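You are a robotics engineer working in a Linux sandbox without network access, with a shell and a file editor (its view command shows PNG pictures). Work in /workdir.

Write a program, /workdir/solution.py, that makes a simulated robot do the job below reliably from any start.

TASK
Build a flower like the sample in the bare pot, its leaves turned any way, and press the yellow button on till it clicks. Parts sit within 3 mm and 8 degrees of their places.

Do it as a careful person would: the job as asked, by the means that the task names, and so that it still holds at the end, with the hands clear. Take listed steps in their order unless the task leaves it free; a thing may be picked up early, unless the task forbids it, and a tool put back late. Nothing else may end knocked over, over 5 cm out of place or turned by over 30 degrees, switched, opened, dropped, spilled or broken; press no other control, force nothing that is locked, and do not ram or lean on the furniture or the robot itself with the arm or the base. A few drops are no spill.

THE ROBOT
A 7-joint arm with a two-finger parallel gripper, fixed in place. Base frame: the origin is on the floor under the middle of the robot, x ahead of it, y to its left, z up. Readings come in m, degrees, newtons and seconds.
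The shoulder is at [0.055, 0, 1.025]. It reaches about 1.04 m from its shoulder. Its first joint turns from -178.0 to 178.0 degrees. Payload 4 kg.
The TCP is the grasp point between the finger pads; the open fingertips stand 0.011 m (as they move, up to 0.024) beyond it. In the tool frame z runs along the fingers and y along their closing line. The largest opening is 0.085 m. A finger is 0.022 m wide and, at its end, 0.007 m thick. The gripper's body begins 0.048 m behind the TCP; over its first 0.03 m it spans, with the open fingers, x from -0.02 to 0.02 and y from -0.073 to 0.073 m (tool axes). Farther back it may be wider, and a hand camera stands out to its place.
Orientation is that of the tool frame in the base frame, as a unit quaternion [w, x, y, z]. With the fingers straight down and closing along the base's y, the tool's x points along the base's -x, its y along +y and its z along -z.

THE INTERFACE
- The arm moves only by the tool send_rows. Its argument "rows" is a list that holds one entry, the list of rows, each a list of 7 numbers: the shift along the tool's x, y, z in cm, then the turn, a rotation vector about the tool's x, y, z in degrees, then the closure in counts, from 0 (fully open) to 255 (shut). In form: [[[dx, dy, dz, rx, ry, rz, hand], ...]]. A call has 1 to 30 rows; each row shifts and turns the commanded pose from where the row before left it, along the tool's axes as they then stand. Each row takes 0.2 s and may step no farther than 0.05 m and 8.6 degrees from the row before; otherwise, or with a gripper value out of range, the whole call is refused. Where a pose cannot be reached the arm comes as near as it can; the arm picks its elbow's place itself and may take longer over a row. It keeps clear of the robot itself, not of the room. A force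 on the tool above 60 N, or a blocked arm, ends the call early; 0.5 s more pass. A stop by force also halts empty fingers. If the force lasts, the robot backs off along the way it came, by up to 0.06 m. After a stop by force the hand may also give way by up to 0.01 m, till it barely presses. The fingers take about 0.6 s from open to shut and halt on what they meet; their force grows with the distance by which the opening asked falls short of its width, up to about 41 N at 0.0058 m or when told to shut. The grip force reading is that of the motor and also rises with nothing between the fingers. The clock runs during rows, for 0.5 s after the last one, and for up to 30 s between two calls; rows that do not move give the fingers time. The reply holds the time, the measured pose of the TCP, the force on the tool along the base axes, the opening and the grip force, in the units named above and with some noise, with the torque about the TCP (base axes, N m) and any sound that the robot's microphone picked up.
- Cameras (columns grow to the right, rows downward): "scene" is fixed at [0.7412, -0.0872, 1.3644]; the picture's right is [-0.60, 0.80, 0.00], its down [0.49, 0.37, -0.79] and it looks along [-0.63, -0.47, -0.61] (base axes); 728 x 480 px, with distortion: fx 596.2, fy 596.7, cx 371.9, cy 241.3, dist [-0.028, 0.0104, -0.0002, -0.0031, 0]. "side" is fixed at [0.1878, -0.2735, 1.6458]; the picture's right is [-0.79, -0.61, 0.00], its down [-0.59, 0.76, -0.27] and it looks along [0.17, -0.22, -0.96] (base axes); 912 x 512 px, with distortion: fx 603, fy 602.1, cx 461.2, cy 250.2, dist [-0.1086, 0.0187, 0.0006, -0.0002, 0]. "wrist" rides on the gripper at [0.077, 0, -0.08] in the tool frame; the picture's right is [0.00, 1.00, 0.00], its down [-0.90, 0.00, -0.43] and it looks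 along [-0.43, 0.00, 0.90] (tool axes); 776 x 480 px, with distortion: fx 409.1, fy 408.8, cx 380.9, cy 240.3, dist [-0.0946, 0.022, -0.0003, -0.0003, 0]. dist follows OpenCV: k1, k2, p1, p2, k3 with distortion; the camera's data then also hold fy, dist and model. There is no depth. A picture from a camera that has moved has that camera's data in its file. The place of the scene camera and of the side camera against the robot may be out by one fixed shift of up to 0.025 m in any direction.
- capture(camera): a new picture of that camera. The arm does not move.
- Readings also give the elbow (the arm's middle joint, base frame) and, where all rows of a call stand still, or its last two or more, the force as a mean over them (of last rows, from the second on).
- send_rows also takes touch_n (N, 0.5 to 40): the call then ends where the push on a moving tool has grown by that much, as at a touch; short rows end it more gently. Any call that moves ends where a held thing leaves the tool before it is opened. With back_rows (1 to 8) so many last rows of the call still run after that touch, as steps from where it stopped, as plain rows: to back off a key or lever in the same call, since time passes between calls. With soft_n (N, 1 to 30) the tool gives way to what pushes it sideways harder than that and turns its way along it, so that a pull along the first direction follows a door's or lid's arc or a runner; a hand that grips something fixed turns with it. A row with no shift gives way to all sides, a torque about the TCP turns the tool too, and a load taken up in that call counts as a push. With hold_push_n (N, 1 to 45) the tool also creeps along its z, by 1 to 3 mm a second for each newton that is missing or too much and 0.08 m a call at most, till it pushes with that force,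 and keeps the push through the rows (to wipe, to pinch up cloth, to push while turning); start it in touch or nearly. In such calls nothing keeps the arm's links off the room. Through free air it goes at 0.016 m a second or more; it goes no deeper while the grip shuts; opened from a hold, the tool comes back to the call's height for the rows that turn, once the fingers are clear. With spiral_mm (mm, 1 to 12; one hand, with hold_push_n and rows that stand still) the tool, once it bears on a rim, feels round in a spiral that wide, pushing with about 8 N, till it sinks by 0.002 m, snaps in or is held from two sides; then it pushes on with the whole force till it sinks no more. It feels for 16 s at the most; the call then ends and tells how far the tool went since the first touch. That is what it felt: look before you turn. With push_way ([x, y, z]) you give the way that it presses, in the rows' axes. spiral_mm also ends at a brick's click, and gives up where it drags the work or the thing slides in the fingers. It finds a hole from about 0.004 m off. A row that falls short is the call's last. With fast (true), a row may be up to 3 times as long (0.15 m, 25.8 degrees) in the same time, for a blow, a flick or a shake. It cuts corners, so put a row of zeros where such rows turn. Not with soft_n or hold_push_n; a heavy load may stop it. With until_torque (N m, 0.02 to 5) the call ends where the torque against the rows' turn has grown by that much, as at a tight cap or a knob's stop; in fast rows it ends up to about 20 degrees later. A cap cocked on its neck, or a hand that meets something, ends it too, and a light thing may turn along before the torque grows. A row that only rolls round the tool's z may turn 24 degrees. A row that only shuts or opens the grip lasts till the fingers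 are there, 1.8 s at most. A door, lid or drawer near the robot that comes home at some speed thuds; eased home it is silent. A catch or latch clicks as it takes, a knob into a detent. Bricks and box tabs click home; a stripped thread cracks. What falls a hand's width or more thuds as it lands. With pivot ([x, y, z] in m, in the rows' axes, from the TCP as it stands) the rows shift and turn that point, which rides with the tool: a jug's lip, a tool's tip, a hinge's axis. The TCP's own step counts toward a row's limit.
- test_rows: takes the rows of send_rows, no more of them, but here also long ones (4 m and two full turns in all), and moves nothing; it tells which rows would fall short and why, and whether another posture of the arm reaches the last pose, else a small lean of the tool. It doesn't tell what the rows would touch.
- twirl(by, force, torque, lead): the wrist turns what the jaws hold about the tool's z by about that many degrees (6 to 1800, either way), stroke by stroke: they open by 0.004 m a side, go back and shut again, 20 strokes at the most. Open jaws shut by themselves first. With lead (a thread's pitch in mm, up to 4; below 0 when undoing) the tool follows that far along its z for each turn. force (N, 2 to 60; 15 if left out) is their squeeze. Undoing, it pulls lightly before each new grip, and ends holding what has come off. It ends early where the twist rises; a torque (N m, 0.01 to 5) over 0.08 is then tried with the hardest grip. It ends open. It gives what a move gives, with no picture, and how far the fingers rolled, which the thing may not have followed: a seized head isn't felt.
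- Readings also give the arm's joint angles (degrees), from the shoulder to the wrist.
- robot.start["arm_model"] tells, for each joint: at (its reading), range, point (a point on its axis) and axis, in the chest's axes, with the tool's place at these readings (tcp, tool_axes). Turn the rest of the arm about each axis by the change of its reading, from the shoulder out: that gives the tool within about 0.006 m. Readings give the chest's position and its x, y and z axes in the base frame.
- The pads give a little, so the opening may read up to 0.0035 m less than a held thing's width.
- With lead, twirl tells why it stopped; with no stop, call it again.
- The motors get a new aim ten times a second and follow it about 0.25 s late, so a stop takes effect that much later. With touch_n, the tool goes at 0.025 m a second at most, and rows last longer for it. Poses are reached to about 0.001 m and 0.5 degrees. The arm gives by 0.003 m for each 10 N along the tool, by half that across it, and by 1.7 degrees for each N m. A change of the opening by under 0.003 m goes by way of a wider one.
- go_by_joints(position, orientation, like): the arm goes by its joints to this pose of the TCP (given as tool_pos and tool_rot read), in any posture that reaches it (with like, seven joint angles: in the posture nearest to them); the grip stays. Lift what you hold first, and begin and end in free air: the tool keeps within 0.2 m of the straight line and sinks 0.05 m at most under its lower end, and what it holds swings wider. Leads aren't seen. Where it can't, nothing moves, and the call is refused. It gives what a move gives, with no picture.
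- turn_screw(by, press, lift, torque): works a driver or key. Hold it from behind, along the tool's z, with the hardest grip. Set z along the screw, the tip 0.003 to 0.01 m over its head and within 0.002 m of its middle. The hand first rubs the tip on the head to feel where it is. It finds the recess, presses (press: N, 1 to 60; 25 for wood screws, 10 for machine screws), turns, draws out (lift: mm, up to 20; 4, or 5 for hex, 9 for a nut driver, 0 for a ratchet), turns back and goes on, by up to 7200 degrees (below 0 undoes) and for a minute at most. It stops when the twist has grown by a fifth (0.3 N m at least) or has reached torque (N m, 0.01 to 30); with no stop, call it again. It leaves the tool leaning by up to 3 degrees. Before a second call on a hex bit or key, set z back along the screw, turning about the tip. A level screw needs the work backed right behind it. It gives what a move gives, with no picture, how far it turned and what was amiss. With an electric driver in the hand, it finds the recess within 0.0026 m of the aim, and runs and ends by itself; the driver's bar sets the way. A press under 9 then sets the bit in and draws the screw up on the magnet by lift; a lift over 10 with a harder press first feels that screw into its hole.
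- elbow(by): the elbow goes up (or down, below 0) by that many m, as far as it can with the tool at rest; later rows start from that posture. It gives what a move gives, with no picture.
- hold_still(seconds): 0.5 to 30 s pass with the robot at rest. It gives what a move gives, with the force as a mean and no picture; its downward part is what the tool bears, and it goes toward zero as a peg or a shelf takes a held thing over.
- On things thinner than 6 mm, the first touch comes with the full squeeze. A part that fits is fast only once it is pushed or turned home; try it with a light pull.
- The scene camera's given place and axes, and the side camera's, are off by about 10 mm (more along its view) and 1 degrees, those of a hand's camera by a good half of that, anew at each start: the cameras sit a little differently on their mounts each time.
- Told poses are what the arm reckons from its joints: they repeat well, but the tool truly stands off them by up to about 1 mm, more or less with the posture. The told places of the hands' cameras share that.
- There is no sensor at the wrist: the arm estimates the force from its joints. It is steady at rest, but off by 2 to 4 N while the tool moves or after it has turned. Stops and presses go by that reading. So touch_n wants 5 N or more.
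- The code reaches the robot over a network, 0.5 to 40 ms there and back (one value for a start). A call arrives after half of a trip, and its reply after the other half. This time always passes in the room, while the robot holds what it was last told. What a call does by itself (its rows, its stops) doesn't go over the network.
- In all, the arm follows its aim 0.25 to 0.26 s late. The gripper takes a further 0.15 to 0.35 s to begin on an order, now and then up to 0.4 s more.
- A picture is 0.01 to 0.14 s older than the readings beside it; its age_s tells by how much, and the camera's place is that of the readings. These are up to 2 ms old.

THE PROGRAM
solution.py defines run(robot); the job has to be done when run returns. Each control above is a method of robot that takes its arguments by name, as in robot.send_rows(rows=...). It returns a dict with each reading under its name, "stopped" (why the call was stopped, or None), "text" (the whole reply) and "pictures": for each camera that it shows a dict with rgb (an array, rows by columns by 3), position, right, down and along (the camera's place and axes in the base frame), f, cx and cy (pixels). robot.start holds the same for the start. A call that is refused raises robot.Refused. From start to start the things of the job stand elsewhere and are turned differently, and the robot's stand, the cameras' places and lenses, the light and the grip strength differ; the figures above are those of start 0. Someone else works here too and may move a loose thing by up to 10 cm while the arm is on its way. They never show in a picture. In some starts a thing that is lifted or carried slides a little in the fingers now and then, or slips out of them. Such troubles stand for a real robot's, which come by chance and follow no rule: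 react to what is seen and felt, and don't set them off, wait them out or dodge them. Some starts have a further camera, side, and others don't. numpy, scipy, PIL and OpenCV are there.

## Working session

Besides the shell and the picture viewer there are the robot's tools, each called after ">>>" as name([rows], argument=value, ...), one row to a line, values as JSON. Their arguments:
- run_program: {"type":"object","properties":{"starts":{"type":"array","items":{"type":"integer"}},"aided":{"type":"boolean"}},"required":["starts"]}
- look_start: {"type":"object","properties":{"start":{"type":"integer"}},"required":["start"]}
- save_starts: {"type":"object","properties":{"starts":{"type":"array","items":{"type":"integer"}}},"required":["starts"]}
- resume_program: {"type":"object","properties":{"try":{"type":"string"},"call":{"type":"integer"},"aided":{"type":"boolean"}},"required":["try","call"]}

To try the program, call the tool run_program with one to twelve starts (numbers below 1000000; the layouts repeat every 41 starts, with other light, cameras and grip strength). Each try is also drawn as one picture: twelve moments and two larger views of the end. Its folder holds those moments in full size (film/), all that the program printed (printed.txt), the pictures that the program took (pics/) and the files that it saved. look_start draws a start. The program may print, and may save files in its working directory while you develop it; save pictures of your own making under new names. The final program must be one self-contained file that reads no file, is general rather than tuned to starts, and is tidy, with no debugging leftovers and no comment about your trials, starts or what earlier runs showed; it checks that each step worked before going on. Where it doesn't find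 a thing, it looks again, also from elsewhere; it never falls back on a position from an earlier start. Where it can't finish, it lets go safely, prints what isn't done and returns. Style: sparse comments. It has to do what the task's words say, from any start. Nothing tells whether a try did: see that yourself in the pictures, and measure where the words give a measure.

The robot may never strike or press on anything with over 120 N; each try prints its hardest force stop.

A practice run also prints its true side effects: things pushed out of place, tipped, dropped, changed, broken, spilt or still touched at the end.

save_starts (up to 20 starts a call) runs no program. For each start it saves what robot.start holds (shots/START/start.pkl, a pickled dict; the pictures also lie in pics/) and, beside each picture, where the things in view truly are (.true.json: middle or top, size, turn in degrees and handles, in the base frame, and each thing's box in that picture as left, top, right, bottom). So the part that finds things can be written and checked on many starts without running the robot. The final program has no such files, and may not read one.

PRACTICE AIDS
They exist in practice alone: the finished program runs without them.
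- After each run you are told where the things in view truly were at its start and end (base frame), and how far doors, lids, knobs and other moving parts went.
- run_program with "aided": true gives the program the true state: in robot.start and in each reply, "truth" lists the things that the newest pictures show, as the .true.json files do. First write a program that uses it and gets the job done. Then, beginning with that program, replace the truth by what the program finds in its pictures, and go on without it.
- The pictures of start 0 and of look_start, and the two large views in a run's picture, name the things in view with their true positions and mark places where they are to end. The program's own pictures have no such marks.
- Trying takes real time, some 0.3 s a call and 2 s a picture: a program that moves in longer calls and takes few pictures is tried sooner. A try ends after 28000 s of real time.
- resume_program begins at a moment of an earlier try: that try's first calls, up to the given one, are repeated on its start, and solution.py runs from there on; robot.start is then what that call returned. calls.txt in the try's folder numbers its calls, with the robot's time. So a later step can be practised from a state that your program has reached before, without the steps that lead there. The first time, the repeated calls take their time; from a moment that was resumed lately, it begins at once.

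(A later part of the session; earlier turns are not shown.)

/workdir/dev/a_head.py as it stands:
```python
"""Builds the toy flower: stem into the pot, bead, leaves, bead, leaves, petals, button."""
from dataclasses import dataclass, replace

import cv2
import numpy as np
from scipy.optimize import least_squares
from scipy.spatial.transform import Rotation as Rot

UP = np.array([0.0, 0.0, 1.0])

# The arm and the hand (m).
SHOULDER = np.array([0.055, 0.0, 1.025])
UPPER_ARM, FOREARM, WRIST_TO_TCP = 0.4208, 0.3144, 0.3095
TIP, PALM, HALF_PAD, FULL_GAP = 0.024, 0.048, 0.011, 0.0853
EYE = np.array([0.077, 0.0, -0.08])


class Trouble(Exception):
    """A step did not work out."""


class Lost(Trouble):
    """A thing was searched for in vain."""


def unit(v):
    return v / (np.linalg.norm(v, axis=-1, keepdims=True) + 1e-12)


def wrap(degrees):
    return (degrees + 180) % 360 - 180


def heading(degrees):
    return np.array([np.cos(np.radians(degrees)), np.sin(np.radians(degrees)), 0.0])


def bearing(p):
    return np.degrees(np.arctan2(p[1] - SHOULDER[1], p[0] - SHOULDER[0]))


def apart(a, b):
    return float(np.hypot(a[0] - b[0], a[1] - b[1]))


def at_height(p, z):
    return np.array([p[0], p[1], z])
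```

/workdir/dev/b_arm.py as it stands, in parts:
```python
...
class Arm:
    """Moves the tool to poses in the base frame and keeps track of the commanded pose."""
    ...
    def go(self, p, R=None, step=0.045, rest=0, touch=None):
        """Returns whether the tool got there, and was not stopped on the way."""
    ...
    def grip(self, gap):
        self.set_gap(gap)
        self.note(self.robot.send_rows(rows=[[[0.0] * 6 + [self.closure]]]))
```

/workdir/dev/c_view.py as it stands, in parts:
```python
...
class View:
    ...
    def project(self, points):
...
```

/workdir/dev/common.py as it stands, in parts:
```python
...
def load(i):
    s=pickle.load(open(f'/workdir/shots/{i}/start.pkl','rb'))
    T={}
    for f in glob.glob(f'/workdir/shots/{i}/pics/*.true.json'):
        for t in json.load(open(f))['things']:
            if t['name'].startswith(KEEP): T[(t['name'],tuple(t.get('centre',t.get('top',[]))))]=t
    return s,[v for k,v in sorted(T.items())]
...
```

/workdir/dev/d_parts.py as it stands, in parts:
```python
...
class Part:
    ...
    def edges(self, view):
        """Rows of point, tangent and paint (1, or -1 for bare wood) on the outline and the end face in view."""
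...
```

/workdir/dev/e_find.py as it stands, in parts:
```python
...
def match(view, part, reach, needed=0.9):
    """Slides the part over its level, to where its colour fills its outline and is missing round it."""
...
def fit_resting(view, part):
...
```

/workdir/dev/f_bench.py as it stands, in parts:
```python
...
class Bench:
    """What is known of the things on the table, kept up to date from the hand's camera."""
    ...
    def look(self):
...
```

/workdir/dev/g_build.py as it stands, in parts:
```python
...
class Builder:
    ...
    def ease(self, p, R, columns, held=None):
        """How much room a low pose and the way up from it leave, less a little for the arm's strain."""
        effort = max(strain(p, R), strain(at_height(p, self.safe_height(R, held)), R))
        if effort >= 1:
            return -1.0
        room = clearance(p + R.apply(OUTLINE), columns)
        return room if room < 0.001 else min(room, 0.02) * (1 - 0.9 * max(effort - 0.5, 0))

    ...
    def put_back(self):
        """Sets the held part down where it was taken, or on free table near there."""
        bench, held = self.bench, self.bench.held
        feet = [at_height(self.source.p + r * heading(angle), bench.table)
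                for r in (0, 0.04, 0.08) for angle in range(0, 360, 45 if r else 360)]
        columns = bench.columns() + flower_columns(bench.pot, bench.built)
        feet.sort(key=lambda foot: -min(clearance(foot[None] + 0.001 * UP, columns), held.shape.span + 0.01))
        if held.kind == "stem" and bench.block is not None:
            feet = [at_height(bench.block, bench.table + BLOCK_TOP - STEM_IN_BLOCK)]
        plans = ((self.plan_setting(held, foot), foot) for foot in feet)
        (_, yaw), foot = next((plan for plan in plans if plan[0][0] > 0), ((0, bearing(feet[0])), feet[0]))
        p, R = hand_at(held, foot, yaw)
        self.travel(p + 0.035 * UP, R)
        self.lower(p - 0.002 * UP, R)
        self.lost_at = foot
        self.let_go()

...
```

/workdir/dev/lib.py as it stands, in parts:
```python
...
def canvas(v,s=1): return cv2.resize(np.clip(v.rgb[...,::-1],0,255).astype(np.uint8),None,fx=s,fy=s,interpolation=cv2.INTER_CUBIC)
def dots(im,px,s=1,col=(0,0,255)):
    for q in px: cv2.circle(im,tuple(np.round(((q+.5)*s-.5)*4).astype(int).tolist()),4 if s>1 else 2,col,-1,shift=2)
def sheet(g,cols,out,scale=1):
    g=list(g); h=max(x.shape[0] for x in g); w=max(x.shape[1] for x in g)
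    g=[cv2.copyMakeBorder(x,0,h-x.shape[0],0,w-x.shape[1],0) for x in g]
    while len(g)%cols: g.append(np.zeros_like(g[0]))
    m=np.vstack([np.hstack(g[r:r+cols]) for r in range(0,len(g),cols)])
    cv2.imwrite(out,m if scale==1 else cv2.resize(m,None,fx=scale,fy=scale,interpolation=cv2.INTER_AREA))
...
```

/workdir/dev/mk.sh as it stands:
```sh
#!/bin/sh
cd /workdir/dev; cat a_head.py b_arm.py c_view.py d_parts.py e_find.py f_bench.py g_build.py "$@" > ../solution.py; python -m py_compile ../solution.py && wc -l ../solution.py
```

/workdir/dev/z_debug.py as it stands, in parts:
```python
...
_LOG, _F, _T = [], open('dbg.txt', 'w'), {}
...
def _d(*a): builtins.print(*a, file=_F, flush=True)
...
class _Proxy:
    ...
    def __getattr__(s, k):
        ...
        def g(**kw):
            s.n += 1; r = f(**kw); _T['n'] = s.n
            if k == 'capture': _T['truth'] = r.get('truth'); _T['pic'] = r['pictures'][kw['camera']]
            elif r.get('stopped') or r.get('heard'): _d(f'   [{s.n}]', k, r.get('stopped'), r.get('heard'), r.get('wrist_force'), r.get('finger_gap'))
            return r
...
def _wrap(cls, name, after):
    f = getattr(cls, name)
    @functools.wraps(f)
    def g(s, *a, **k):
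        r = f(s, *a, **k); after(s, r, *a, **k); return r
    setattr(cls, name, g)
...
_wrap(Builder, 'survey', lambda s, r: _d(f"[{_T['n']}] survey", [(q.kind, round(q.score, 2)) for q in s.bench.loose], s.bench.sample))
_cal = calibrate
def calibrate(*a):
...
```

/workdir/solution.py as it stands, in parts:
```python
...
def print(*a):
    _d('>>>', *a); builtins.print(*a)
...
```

```bash
cd /workdir; cut -c1-150 runs/014_start9/dbg.txt; for r in 3 46 51; do grep -E 'SLID|>>>|cal |survey|misfit|cpu|stopped|None' runs/014_start$r/dbg.txt | cut -c1-190; done
```

```text
  misfit 0.57 6
[15] cal [2.2, 4.1, 2.5] [-0.53  0.28  0.11] [439.8, -317.5, 815.9] err [-0.2, -0.5, -0.1] tilt 0
[17] survey [('button', 1.09), ('petals', 1.0), ('bead', 0.9), ('stem', 0.93), ('leaves', 1.09), ('leaves', 0.99), ('bead', 0.9)] [ 0.50704355 -0.4775
  [19] confirm stem 0.99 at [482.8, -174.4, 832.9] moved 0.7  err [0.8, -0.4, -0.1] tilt 0
  [21] confirm stem 0.98 at [483.2, -174.4, 832.9] moved 0.4  err [1.2, -0.4, -0.1] tilt 0
[21] == stem grasp [-22.  10.   0.] r 0.46
  [22] lower off [0.4, -0.2, -0.3] F [0.0, -0.7, 0.5]
  [27] held 0.99 foot [-19.4, 0.1, 108.5] pitch 9.8  err [0.5, -0.5, 0.0] tilt 0
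  [29] held 1.11 foot [-19.5, -0.2, 108.5] pitch 9.8  err [0.5, -0.3, -0.1] tilt 0
  [29] mouth ([0.0, 0.0, 0.0], 'err [0.1, -0.4, -0.1] tilt 0')
  [32] held 1.13 foot [-19.1, 0.0, 108.6] pitch 9.6  err [0.4, -0.7, -0.4] tilt 0
  [32] hover off [0.4, 0.2, -0.4]
  [33] lower off [-0.6, -0.1, 2.2] F [0.2, -1.2, 3.5]
  [37] score_next stem 1.05
  [39] confirm bead 0.87 at [318.5, -384.4, 772.9] moved 0.8  err [0.5, 0.6, -0.1] tilt 0
  [41] confirm bead 0.86 at [318.6, -385.4, 772.9] moved 1.1  err [0.6, -0.4, -0.1] tilt 0
[41] == bead grasp [-35.  10.   0.] r 0.47
  [42] lower off [-0.9, 0.2, -0.5] F [0.2, 1.1, 0.0]
  [47] held 0.87 foot [-5.0, 0.2, 33.0] pitch 9.8  err [0.7, -0.7, -0.8] tilt 0
  [49] held 0.87 foot [-5.2, 0.0, 32.8] pitch 9.8  err [0.0, -0.7, -0.3] tilt 0
  [49] mouth ([-0.5, -0.2, 100.0], 'err [-0.0, -0.1, -0.1] tilt 0')
  [52] held 0.80 foot [-4.9, 0.1, 32.9] pitch 9.8  err [0.1, -0.9, -0.2] tilt 0
  [52] hover off [0.4, 0.7, 0.9]
  [53] lower off [1.0, -0.3, -0.2] F [0.1, -0.9, -0.4]
  [57] score_next bead 0.65
  [59] confirm leaves 1.02 at [316.4, -225.8, 766.4] moved 1.1  err [0.4, 0.2, 0.4] tilt 0
  [61] confirm leaves 0.97 at [316.8, -225.9, 766.4] moved 0.4  err [0.8, 0.1, 0.4] tilt 0
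[61] == leaves grasp [17. -0.  0.] r 0.35
  [62] lower off [-0.3, 0.6, -0.3] F [0.8, 0.2, -0.8]
  [67] held 0.90 foot [0.0, 0.4, 25.3] pitch 0.4  err [0.1, -0.3, 0.0] tilt 0
  [69] held 0.94 foot [-0.1, 0.3, 25.4] pitch 0.4  err [0.3, -0.5, -1.0] tilt 0
  [69] mouth ([-0.4, -0.1, 100.0], 'err [-0.3, -0.6, -0.0] tilt 0')
  [72] held 0.95 foot [-0.0, 0.4, 25.4] pitch 0.4  err [0.5, -0.8, -0.2] tilt 0
  [72] hover off [0.2, -0.0, 0.3]
  [73] lower off [-0.1, -0.4, -0.7] F [-0.1, -0.4, -0.6]
  [77] score_next leaves 0.89
  [79] confirm bead 0.88 at [327.5, -111.9, 772.9] moved 2.6  err [0.5, 0.1, -0.1] tilt 0
  [81] confirm bead 0.83 at [326.8, -112.4, 772.9] moved 0.9  err [-0.2, -0.4, -0.1] tilt 0
[81] == bead grasp [-93.  10.   0.] r 0.29
  [82] lower off [-0.5, 0.5, 0.4] F [-0.2, -0.8, -0.3]
  [87] held 0.82 foot [-4.8, 0.1, 33.8] pitch 9.7  err [0.8, -0.6, -0.6] tilt 1
  [89] held 0.83 foot [-4.4, 0.0, 33.7] pitch 9.8  err [0.5, -1.3, 0.0] tilt 1
  [89] mouth ([-0.5, -0.3, 100.0], 'err [-0.1, -0.4, -0.0] tilt 0')
  [92] held 0.79 foot [-5.0, 0.3, 33.7] pitch 9.7  err [0.6, -1.0, -0.1] tilt 1
  [92] hover off [-0.0, -0.4, -0.1]
  [93] lower off [-0.3, -1.4, 1.9] F [0.1, -2.0, 2.7]
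  [97] score_next bead 0.62
  [99] score_next bead 0.64
  [101] confirm leaves 1.02 at [463.9, -40.3, 766.5] moved 0.8  err [0.9, 0.7, 0.5] tilt 0
  [103] confirm leaves 0.94 at [463.7, -40.7, 766.4] moved 0.5  err [0.7, 0.3, 0.4] tilt 0
[103] == leaves grasp [-46.  -0.   0.] r 0.41
  [104] lower off [-1.1, 0.6, -0.3] F [0.1, 0.5, -0.3]
  [109] held 0.88 foot [1.0, 0.4, 25.3] pitch 0.5  err [0.2, -0.2, 0.0] tilt 0
  [111] held 0.89 foot [0.9, 0.4, 25.4] pitch 0.4  err [0.1, -0.3, -0.1] tilt 0
  [111] mouth ([-0.5, -0.5, 100.0], 'err [-0.5, -0.2, -0.0] tilt 0')
  [114] held 0.90 foot [0.9, 0.3, 25.3] pitch 0.4  err [0.0, -0.6, -0.5] tilt 0
  [114] hover off [0.1, 0.1, -0.0]
  [115] lower off [0.0, -0.3, 1.6] F [-1.1, 1.2, 4.4]
  [119] score_next leaves 0.79
  [121] confirm petals 1.05 at [384.0, -479.5, 766.2] moved 1.3  err [0.0, 0.5, 0.2] tilt 0
  [123] confirm petals 0.93 at [383.6, -479.8, 766.1] moved 0.6  err [-0.4, 0.2, 0.1] tilt 0
[123] == petals grasp [-56.  10.   0.] r 0.58
  [124] lower off [0.0, -0.3, 0.2] F [-0.7, -2.3, 1.5]
>>> Trying again: the petals slipped out of the fingers.
  [134] confirm petals 1.05 at [383.7, -480.4, 766.3] moved 0.6  err [-0.3, 0.6, 0.3] tilt 0
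  [136] confirm petals 0.93 at [383.5, -480.9, 766.2] moved 0.5  err [-0.5, 0.1, 0.2] tilt 0
[136] == petals grasp [-56.  10.   0.] r 0.58
  [137] lower off [-0.1, 0.4, 0.4] F [-1.0, 0.9, 0.5]
   [140] send_rows stopped in row 4: the held thing left the tool; the commanded pose is now the measured one None [-0.6, 0.7, 0.8] 0.0
>>> Trying again: the petals slipped out of the fingers.
  [147] confirm petals 1.05 at [381.9, -480.2, 766.3] moved 0.6  err [-0.1, 0.8, 0.3] tilt 0
  [149] confirm petals 0.93 at [381.8, -480.5, 766.2] moved 0.3  err [-0.2, 0.5, 0.2] tilt 0
[149] == petals grasp [-56.  10.   0.] r 0.58
  [150] lower off [-0.0, 0.4, 0.2] F [0.0, -0.5, 1.0]
  [155] held 0.85 foot [-3.8, -0.0, 30.6] pitch 10.3  err [0.3, -0.6, -0.5] tilt 0
  [157] held 0.85 foot [-3.7, 0.1, 30.7] pitch 10.3  err [0.5, -0.6, -0.7] tilt 0
  [157] mouth ([-0.4, -0.5, 100.0], 'err [-0.0, -0.1, -0.0] tilt 0')
  [160] held 0.86 foot [-3.9, 0.3, 30.8] pitch 10.1  err [0.2, -0.0, -0.1] tilt 1
  [160] hover off [-0.1, 0.5, 0.5]
  [161] lower off [0.2, -0.3, 1.4] F [-0.2, 0.8, 3.8]
  [165] score_next petals 1.01
  [167] confirm button 1.12 at [291.3, -463.7, 768.9] moved 1.3  err [0.3, 0.3, -0.1] tilt 0
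  [169] confirm button 1.09 at [290.7, -464.4, 768.9] moved 0.9  err [-0.3, -0.4, -0.1] tilt 0
[169] == button grasp [-103.   20.    0.] r 0.52
  [170] lower off [-0.2, -0.2, 0.6] F [-0.6, 0.8, 1.4]
  [175] held 1.10 foot [-7.3, 0.2, 27.5] pitch 20.0  err [0.0, -0.4, -0.5] tilt 0
  [177] held 1.07 foot [-7.4, 0.5, 27.5] pitch 20.0  err [-0.2, -0.3, -0.0] tilt 0
  [177] mouth ([-0.4, -0.7, 100.0], 'err [-0.0, -0.1, -0.0] tilt 0')
  [180] held 0.99 foot [-7.6, 0.2, 27.4] pitch 20.0  err [0.7, -0.0, -0.3] tilt 0
  [180] hover off [0.1, 0.5, -0.2]
   [181] send_rows None snap [-0.3, -0.3, 5.0] 0.026
  [181] lower off [0.1, -0.1, 2.4] F [-0.3, -0.3, 5.0]
  [185] score_next button 1.13
>>> The flower is built and the button clicked.
cpu 35 calls 186
  misfit 0.47 6
[15] cal [0.5, -0.5, -3.8] [-0.46 -0.2  -0.25] [759.6, 77.5, 815.8] err [-0.4, 0.5, -0.2] tilt 0
[17] survey [('petals', 0.94), ('bead', 0.95), ('leaves', 1.08), ('bead', 0.96), ('leaves', 1.01), ('button', 0.78), ('stem', 0.82)] [ 0.89340383 -0.03240924  0.81576195]
  [41] confirm bead None
   [158] send_rows None snap [-0.2, 0.2, 2.4] 0.0255
>>> The flower is built and the button clicked.
cpu 40 calls 163
  misfit 0.57 6
[15] cal [-2.0, 9.2, -5.0] [ 0.04 -0.44  0.03] [385.8, -325.4, 816.1] err [-0.2, -0.4, 0.1] tilt 0
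[17] survey [('button', 1.1), ('bead', 0.92), ('leaves', 1.06), ('bead', 1.15), ('leaves', 1.04), ('petals', 0.98), ('stem', 1.02)] [ 0.45778462 -0.4703636   0.81612458]
   [153] send_rows None snap [-1.0, -0.1, 4.6] 0.0255
>>> The flower is built and the button clicked.
cpu 33 calls 158
  misfit 0.58 6
[15] cal [-7.4, 2.1, -2.3] [ 0.37 -0.33 -0.03] [316.4, -275.9, 815.9] err [0.4, 0.1, -0.1] tilt 0
[27] survey [('button', 1.1), ('bead', 0.92), ('leaves', 1.11), ('petals', 0.99), ('stem', 1.23), ('leaves', 1.03), ('button', 0.78), ('button', 0.84), ('bead', 0.94)] [ 0.47836329 -0.657872
   [43] send_rows stopped in row 8: the force on the tool changed by as much as was asked; the commanded pose now lies on the row's line, as far along as the tool got None [-1.7, -2.4, 2.1] 
   [83] send_rows stopped in row 17: the force on the tool changed by as much as was asked; the commanded pose now lies on the row's line, as far along as the tool got None [0.7, -0.6, 1.8] 
   [103] send_rows stopped in row 14: the force on the tool changed by as much as was asked; the commanded pose now lies on the row's line, as far along as the tool got None [0.6, 1.2, 0.6] 
   [123] send_rows stopped in row 9: the force on the tool changed by as much as was asked; the commanded pose now lies on the row's line, as far along as the tool got None [-2.0, 0.7, 1.1] 
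   [163] send_rows None snap [-0.1, 1.1, 5.0] 0.0255
>>> The flower is built and the button clicked.
cpu 29 calls 168
```

View /workdir/runs/014_start9/film.png

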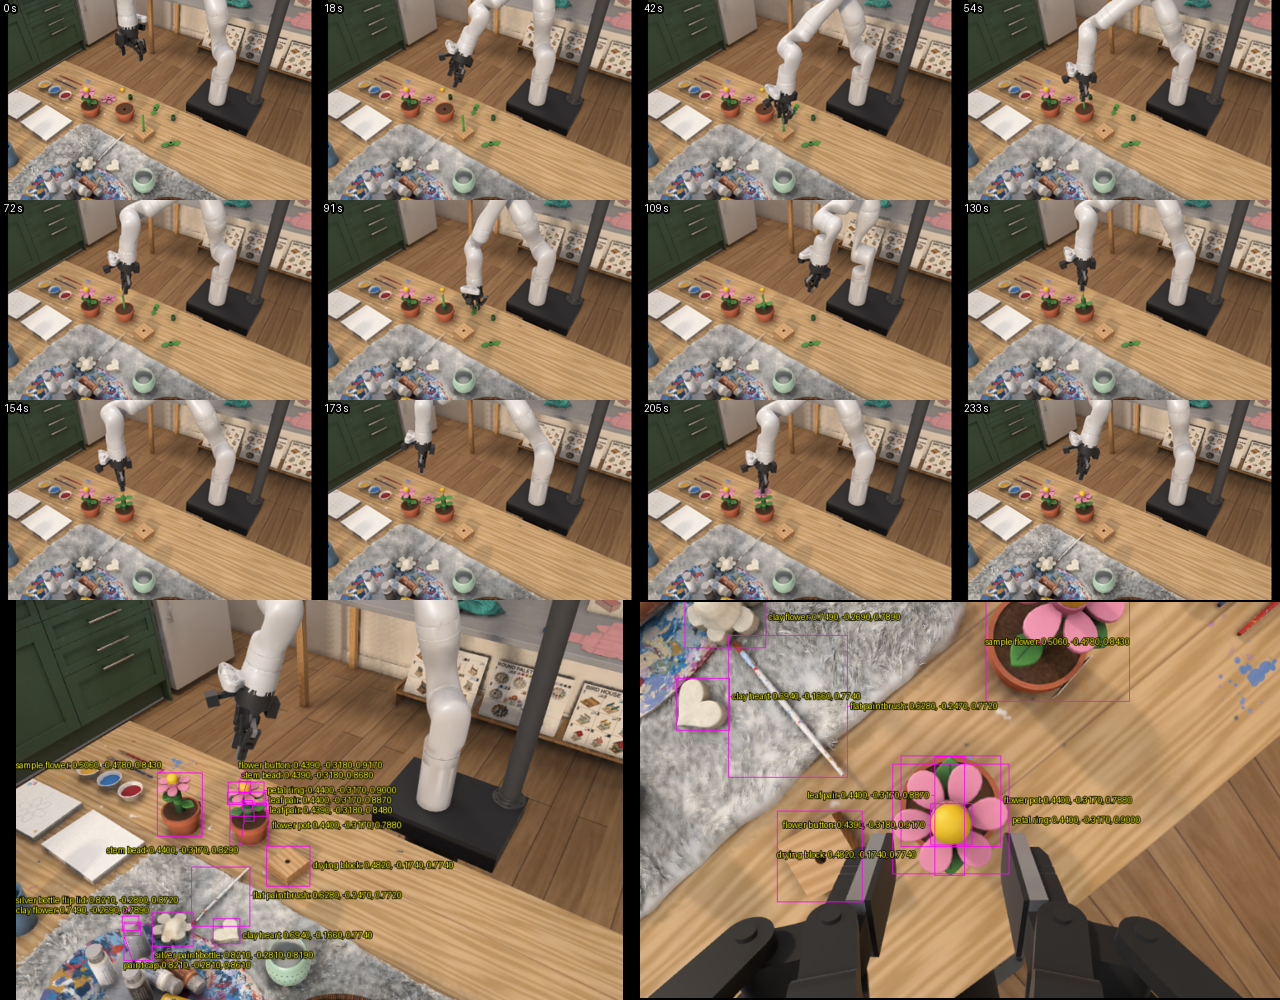

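```bash
cd /workdir && sed -n 120,154p runs/014_start9/calls.txt | cut -c1-200; cat dev/a_head.py dev/b_arm.py > solution.py; cat >> solution.py <<'EOF'
def run(robot):
    a=Arm(robot); a.closure=135
    def st(tag,pic=False):
        r=robot.capture(camera='wrist'); t=[t for t in r['truth'] if t['name']=='petal ring'][0]
        print(tag,'gap',a.gap,'ff',a.reply['finger_force'],'F',a.reply['wrist_force'],'z',round(a.p[2],4),t['centre'],t['tilt'],a.reply['stopped'])
    st('open'); a.grip(0); st('shut')
    for k in range(4):
        a.go(a.goal_p+(.002,.003,.01,.02)[k]*UP); st('up')
EOF
```

```text
120 157.1 s send_rows
121 157.1 s capture
122 159.4 s send_rows
123 159.4 s capture
124 161.3 s send_rows
125 162.4 s send_rows
126 163.7 s send_rows
127 165.1 s send_rows
128 167.6 s hold_still
129 168.7 s send_rows
130 169.6 s send_rows
131 170.9 s send_rows
132 170.9 s capture
133 173.2 s send_rows
134 173.2 s capture
135 175.4 s send_rows
136 175.5 s capture
137 177.4 s send_rows
138 178.6 s send_rows
139 179.9 s send_rows
140 181.7 s send_rows
141 184.2 s hold_still
142 185.3 s send_rows
143 186.2 s send_rows
144 187.5 s send_rows
145 187.5 s capture
146 190.0 s send_rows
147 190.0 s capture
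148 192.2 s send_rows
149 192.2 s capture
150 194.2 s send_rows
151 195.3 s send_rows
152 196.6 s send_rows
153 198.7 s send_rows
154 201.2 s send_rows
```

>>> resume_program(try="014_start9", call=124, aided=true)

```text
start 9: the program ran to its end; ended at 165 s after 11 calls; force stops 0; side effects: fl petals is still touched; picture: runs/015_start9/film.png
truly, at the start (base frame, m): flower pot middle [0.44, -0.317, 0.788], turned 69.0 degrees; flower stem middle [0.482, -0.174, 0.833], turned -101.0 degrees; stem bead middle [0.327, -0.112, 0.773], turned -20.0 degrees; leaf pair middle [0.316, -0.226, 0.766], turned 17.0 degrees; stem bead middle [0.318, -0.385, 0.773], turned 127.0 degrees; leaf pair middle [0.463, -0.041, 0.766], turned 135.0 degrees; petal ring middle [0.384, -0.48, 0.766], turned 169.0 degrees; flower button middle [0.291, -0.464, 0.769], turned -100.0 degrees; drying block middle [0.482, -0.174, 0.774], turned -101.0 degrees; sample flower middle [0.506, -0.478, 0.843], turned -81.0 degrees; flat paintbrush middle [0.628, -0.247, 0.772], turned 0.0 degrees
truly, at the end (base frame, m): flower pot middle [0.44, -0.317, 0.788], turned 69.0 degrees; flower stem middle [0.439, -0.317, 0.851], turned -119.0 degrees; stem bead middle [0.439, -0.318, 0.868], turned 32.0 degrees; leaf pair middle [0.439, -0.318, 0.848], turned -39.0 degrees; stem bead middle [0.44, -0.317, 0.829], turned 141.0 degrees; leaf pair middle [0.439, -0.317, 0.887], turned 141.0 degrees; petal ring middle [0.383, -0.48, 0.8], turned 168.0 degrees; flower button middle [0.291, -0.464, 0.769], turned -100.0 degrees; sample flower middle [0.506, -0.478, 0.843], turned -81.0 degrees; red paint dish middle [0.5, -0.68, 0.773], turned 180.0 degrees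; fine paintbrush middle [0.38, -0.783, 0.764], turned -89.0 degrees; blue paint dish middle [0.5, -0.765, 0.773], turned 180.0 degrees; wide paintbrush middle [0.42, -0.783, 0.764], turned -89.0 degrees; drying block middle [0.482, -0.174, 0.774], turned -101.0 degrees; blank canvas middle [0.68, -0.61, 0.768], turned -92.0 degrees; flat paintbrush middle [0.628, -0.247, 0.772], turned 0.0 degrees
truly, parts that move: silver bottle flip lid turns from 0 (shut) to 150 (open) degrees: -0 at the start, -0 to -0 on the way, -0 at the end
open gap 0.0403 ff 0.0 F [-0.7, -2.3, 1.5] z 0.7889 [0.384, -0.48, 0.766] 0 None
shut gap 0.0277 ff 22.6 F [-0.4, -1.3, 3.6] z 0.7901 [0.384, -0.48, 0.766] 0 None
up gap 0.0277 ff 21.6 F [0.0, -2.6, 0.0] z 0.79 [0.383, -0.479, 0.766] 0 None
up gap 0.0277 ff 21.8 F [-0.5, -2.4, -0.9] z 0.7932 [0.383, -0.48, 0.77] 0 None
up gap 0.0277 ff 21.7 F [0.0, -2.1, -0.6] z 0.8036 [0.383, -0.48, 0.78] 0 None
up gap 0.0277 ff 21.8 F [1.1, -1.7, -0.9] z 0.8238 [0.383, -0.48, 0.8] 0 None
```

```bash
cd /workdir && grep -A1 'stopped in' runs/014_start51/dbg.txt | grep lower; sed -n 14,24p runs/014_start3/dbg.txt | cut -c1-150
cat >> dev/lib.py <<'EOF'
def looks(run):
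    L=pickle.load(open(glob.glob(f'/workdir/runs/{run}*/looks.pkl')[0],'rb')); return {e['n']:e for e in L}
def unflat(q): return Part(q[0],q[1],Rot.from_quat(q[2]),q[3],q[4]) if isinstance(q,tuple) else [unflat(x) for x in q] if isinstance(q,list) else q
class _R:
    def __init__(s,e): s.e=e
    def capture(s,camera):
        p=dict(s.e['pic']); p['rgb']=cv2.imdecode(p['rgb'],1); return {'pictures':{'wrist':p}}
class _A: pass
def bench_at(e):
    a=_A(); a.p,a.R,a.gap=e['p'],Rot.from_quat(e['R']),e['gap']; B=Bench(_R(e),a)
    for k,v in e['st'].items(): setattr(B,k,unflat(v))
    return B
def shown(e,parts=(),s=1,mask=True):
    B=bench_at(e); h=B.held; B.held=None; v=B.look(); im=canvas(v,s)
    for q in parts: dots(im,v.project(q.edges(v)[:,:3]),s)
    cv2.putText(im,f"{e['n']} {e['by']}",(4,16),0,.55,(255,255,255),2); return im
EOF
cat > /tmp/a.py <<'EOF'
exec(open('/workdir/dev/lib.py').read())
L=looks('014_start3'); G=[]
for n in (39,41):
    B=bench_at(L[n]); G.append(shown(L[n],B.loose))
    v=B.look(); part=[q for q in B.loose if q.kind=='bead'][0]
    for part in [q for q in B.loose if q.kind=='bead']:
        reach=int(0.02*v.focus[0]/np.linalg.norm(part.p-v.eye)); m=match(v,match(v,part,reach,.5),4,.5); print(n,part.p,m.score,fit_resting(v,m).score)
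L=looks('014_start51')
for n in (17,25):
    k=min(k for k in L if k>n); B=bench_at(L[k]); G.append(shown(L[n],[q for q in B.loose if q.kind=='button']))
sheet(G,2,'/workdir/view/a.png')
EOF
python /tmp/a.py
```

```text
  [43] lower off [0.5, -1.1, 1.8] F [-1.7, -2.4, 2.1]
  [83] lower off [0.7, -0.0, 1.0] F [0.7, -0.6, 1.8]
  [103] lower off [-0.1, -0.0, 2.0] F [0.6, 1.2, 0.6]
  [123] lower off [0.2, -0.5, 1.1] F [-2.0, 0.7, 1.1]
  [37] score_next stem 1.01
  [39] confirm bead 0.98 at [665.3, 13.6, 772.8] moved 0.4  err [0.3, 0.6, -0.2] tilt 0
  [41] confirm bead None
  [44] confirm bead 0.99 at [567.8, 7.3, 772.8] moved 0.6  err [0.8, 0.3, -0.2] tilt 0
  [46] confirm bead 0.81 at [568.4, 7.4, 772.8] moved 0.6  err [1.4, 0.4, -0.2] tilt 0
[46] == bead grasp [-39.  20.   0.] r 0.51
  [47] lower off [-0.0, 0.2, -0.9] F [2.4, -0.7, 0.9]
  [52] held 0.86 foot [-8.9, -0.6, 33.3] pitch 19.8  err [-0.6, 0.9, -1.4] tilt 0
  [54] held 0.78 foot [-8.8, -0.6, 33.4] pitch 19.8  err [0.2, 0.8, -0.7] tilt 0
  [54] mouth ([0.1, -0.1, 100.0], 'err [-0.1, 0.8, -0.2] tilt 0')
  [57] held 0.75 foot [-8.6, -0.5, 33.4] pitch 19.7  err [0.4, 0.8, -0.6] tilt 0
39 [0.66562855 0.01392688 0.77277394] 0.780729353427887 0.9781245557546282
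39 [0.56843729 0.00714281 0.77276309] 0.7902875542640686 0.9492943639094767
41 [0.56838545 0.00698936 0.77276468] 0.24944518506526947 0.13562238621832168
41 [0.66531951 0.0136168  0.77277509] 0.0 0.08761943462779935
```

View /workdir/view/a.png

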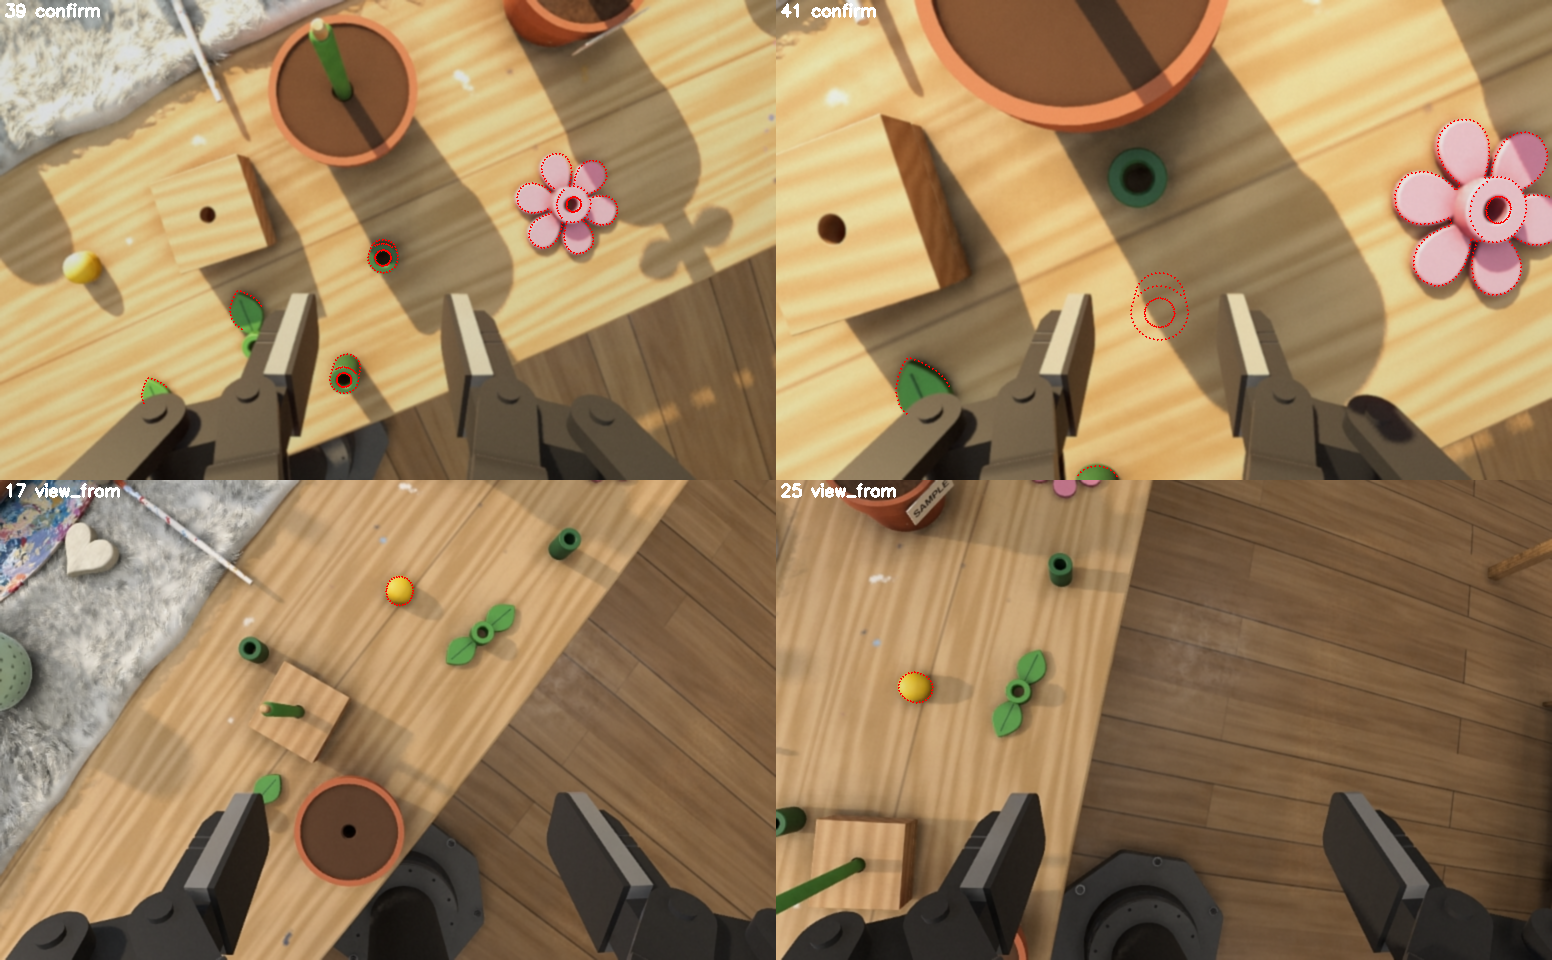

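```bash
cd /workdir && python - <<'EOF'
s=open('dev/g_build.py').read()
s=s.replace("(1 - 0.9 * max(effort - 0.5, 0))","(1 - 2 * max(effort - 0.7, 0))")
s=s.replace('''        feet = [at_height(self.source.p + r * heading(angle), bench.table)
                for r in (0, 0.04, 0.08) for angle in range(0, 360, 45 if r else 360)]
''','''        feet = [at_height(self.source.p + share * (other - self.source.p), bench.table)
                for share in (0, 0.25, 0.5) for other in [bench.pot] + [part.p for part in bench.loose]]
''').replace("or on free table near there","or on free table between there and the other things")
open('dev/g_build.py','w').write(s)
s=open('dev/z_debug.py').read()
s=s.replace("_cal = calibrate","_wrap(Arm, 'grip', lambda s, r, gap: gap or _d(f\"  [{_T['n']}] shut {s.gap} {s.reply['finger_force']}\"))\n_cal = calibrate")
s=s.replace("r.get('stopped'), r.get('heard')","str(r.get('stopped'))[:50], r.get('heard'), r.get('tool_pos')")
open('dev/z_debug.py','w').write(s)
EOF
dev/mk.sh z_debug.py
```

```text
1327 ../solution.py
```

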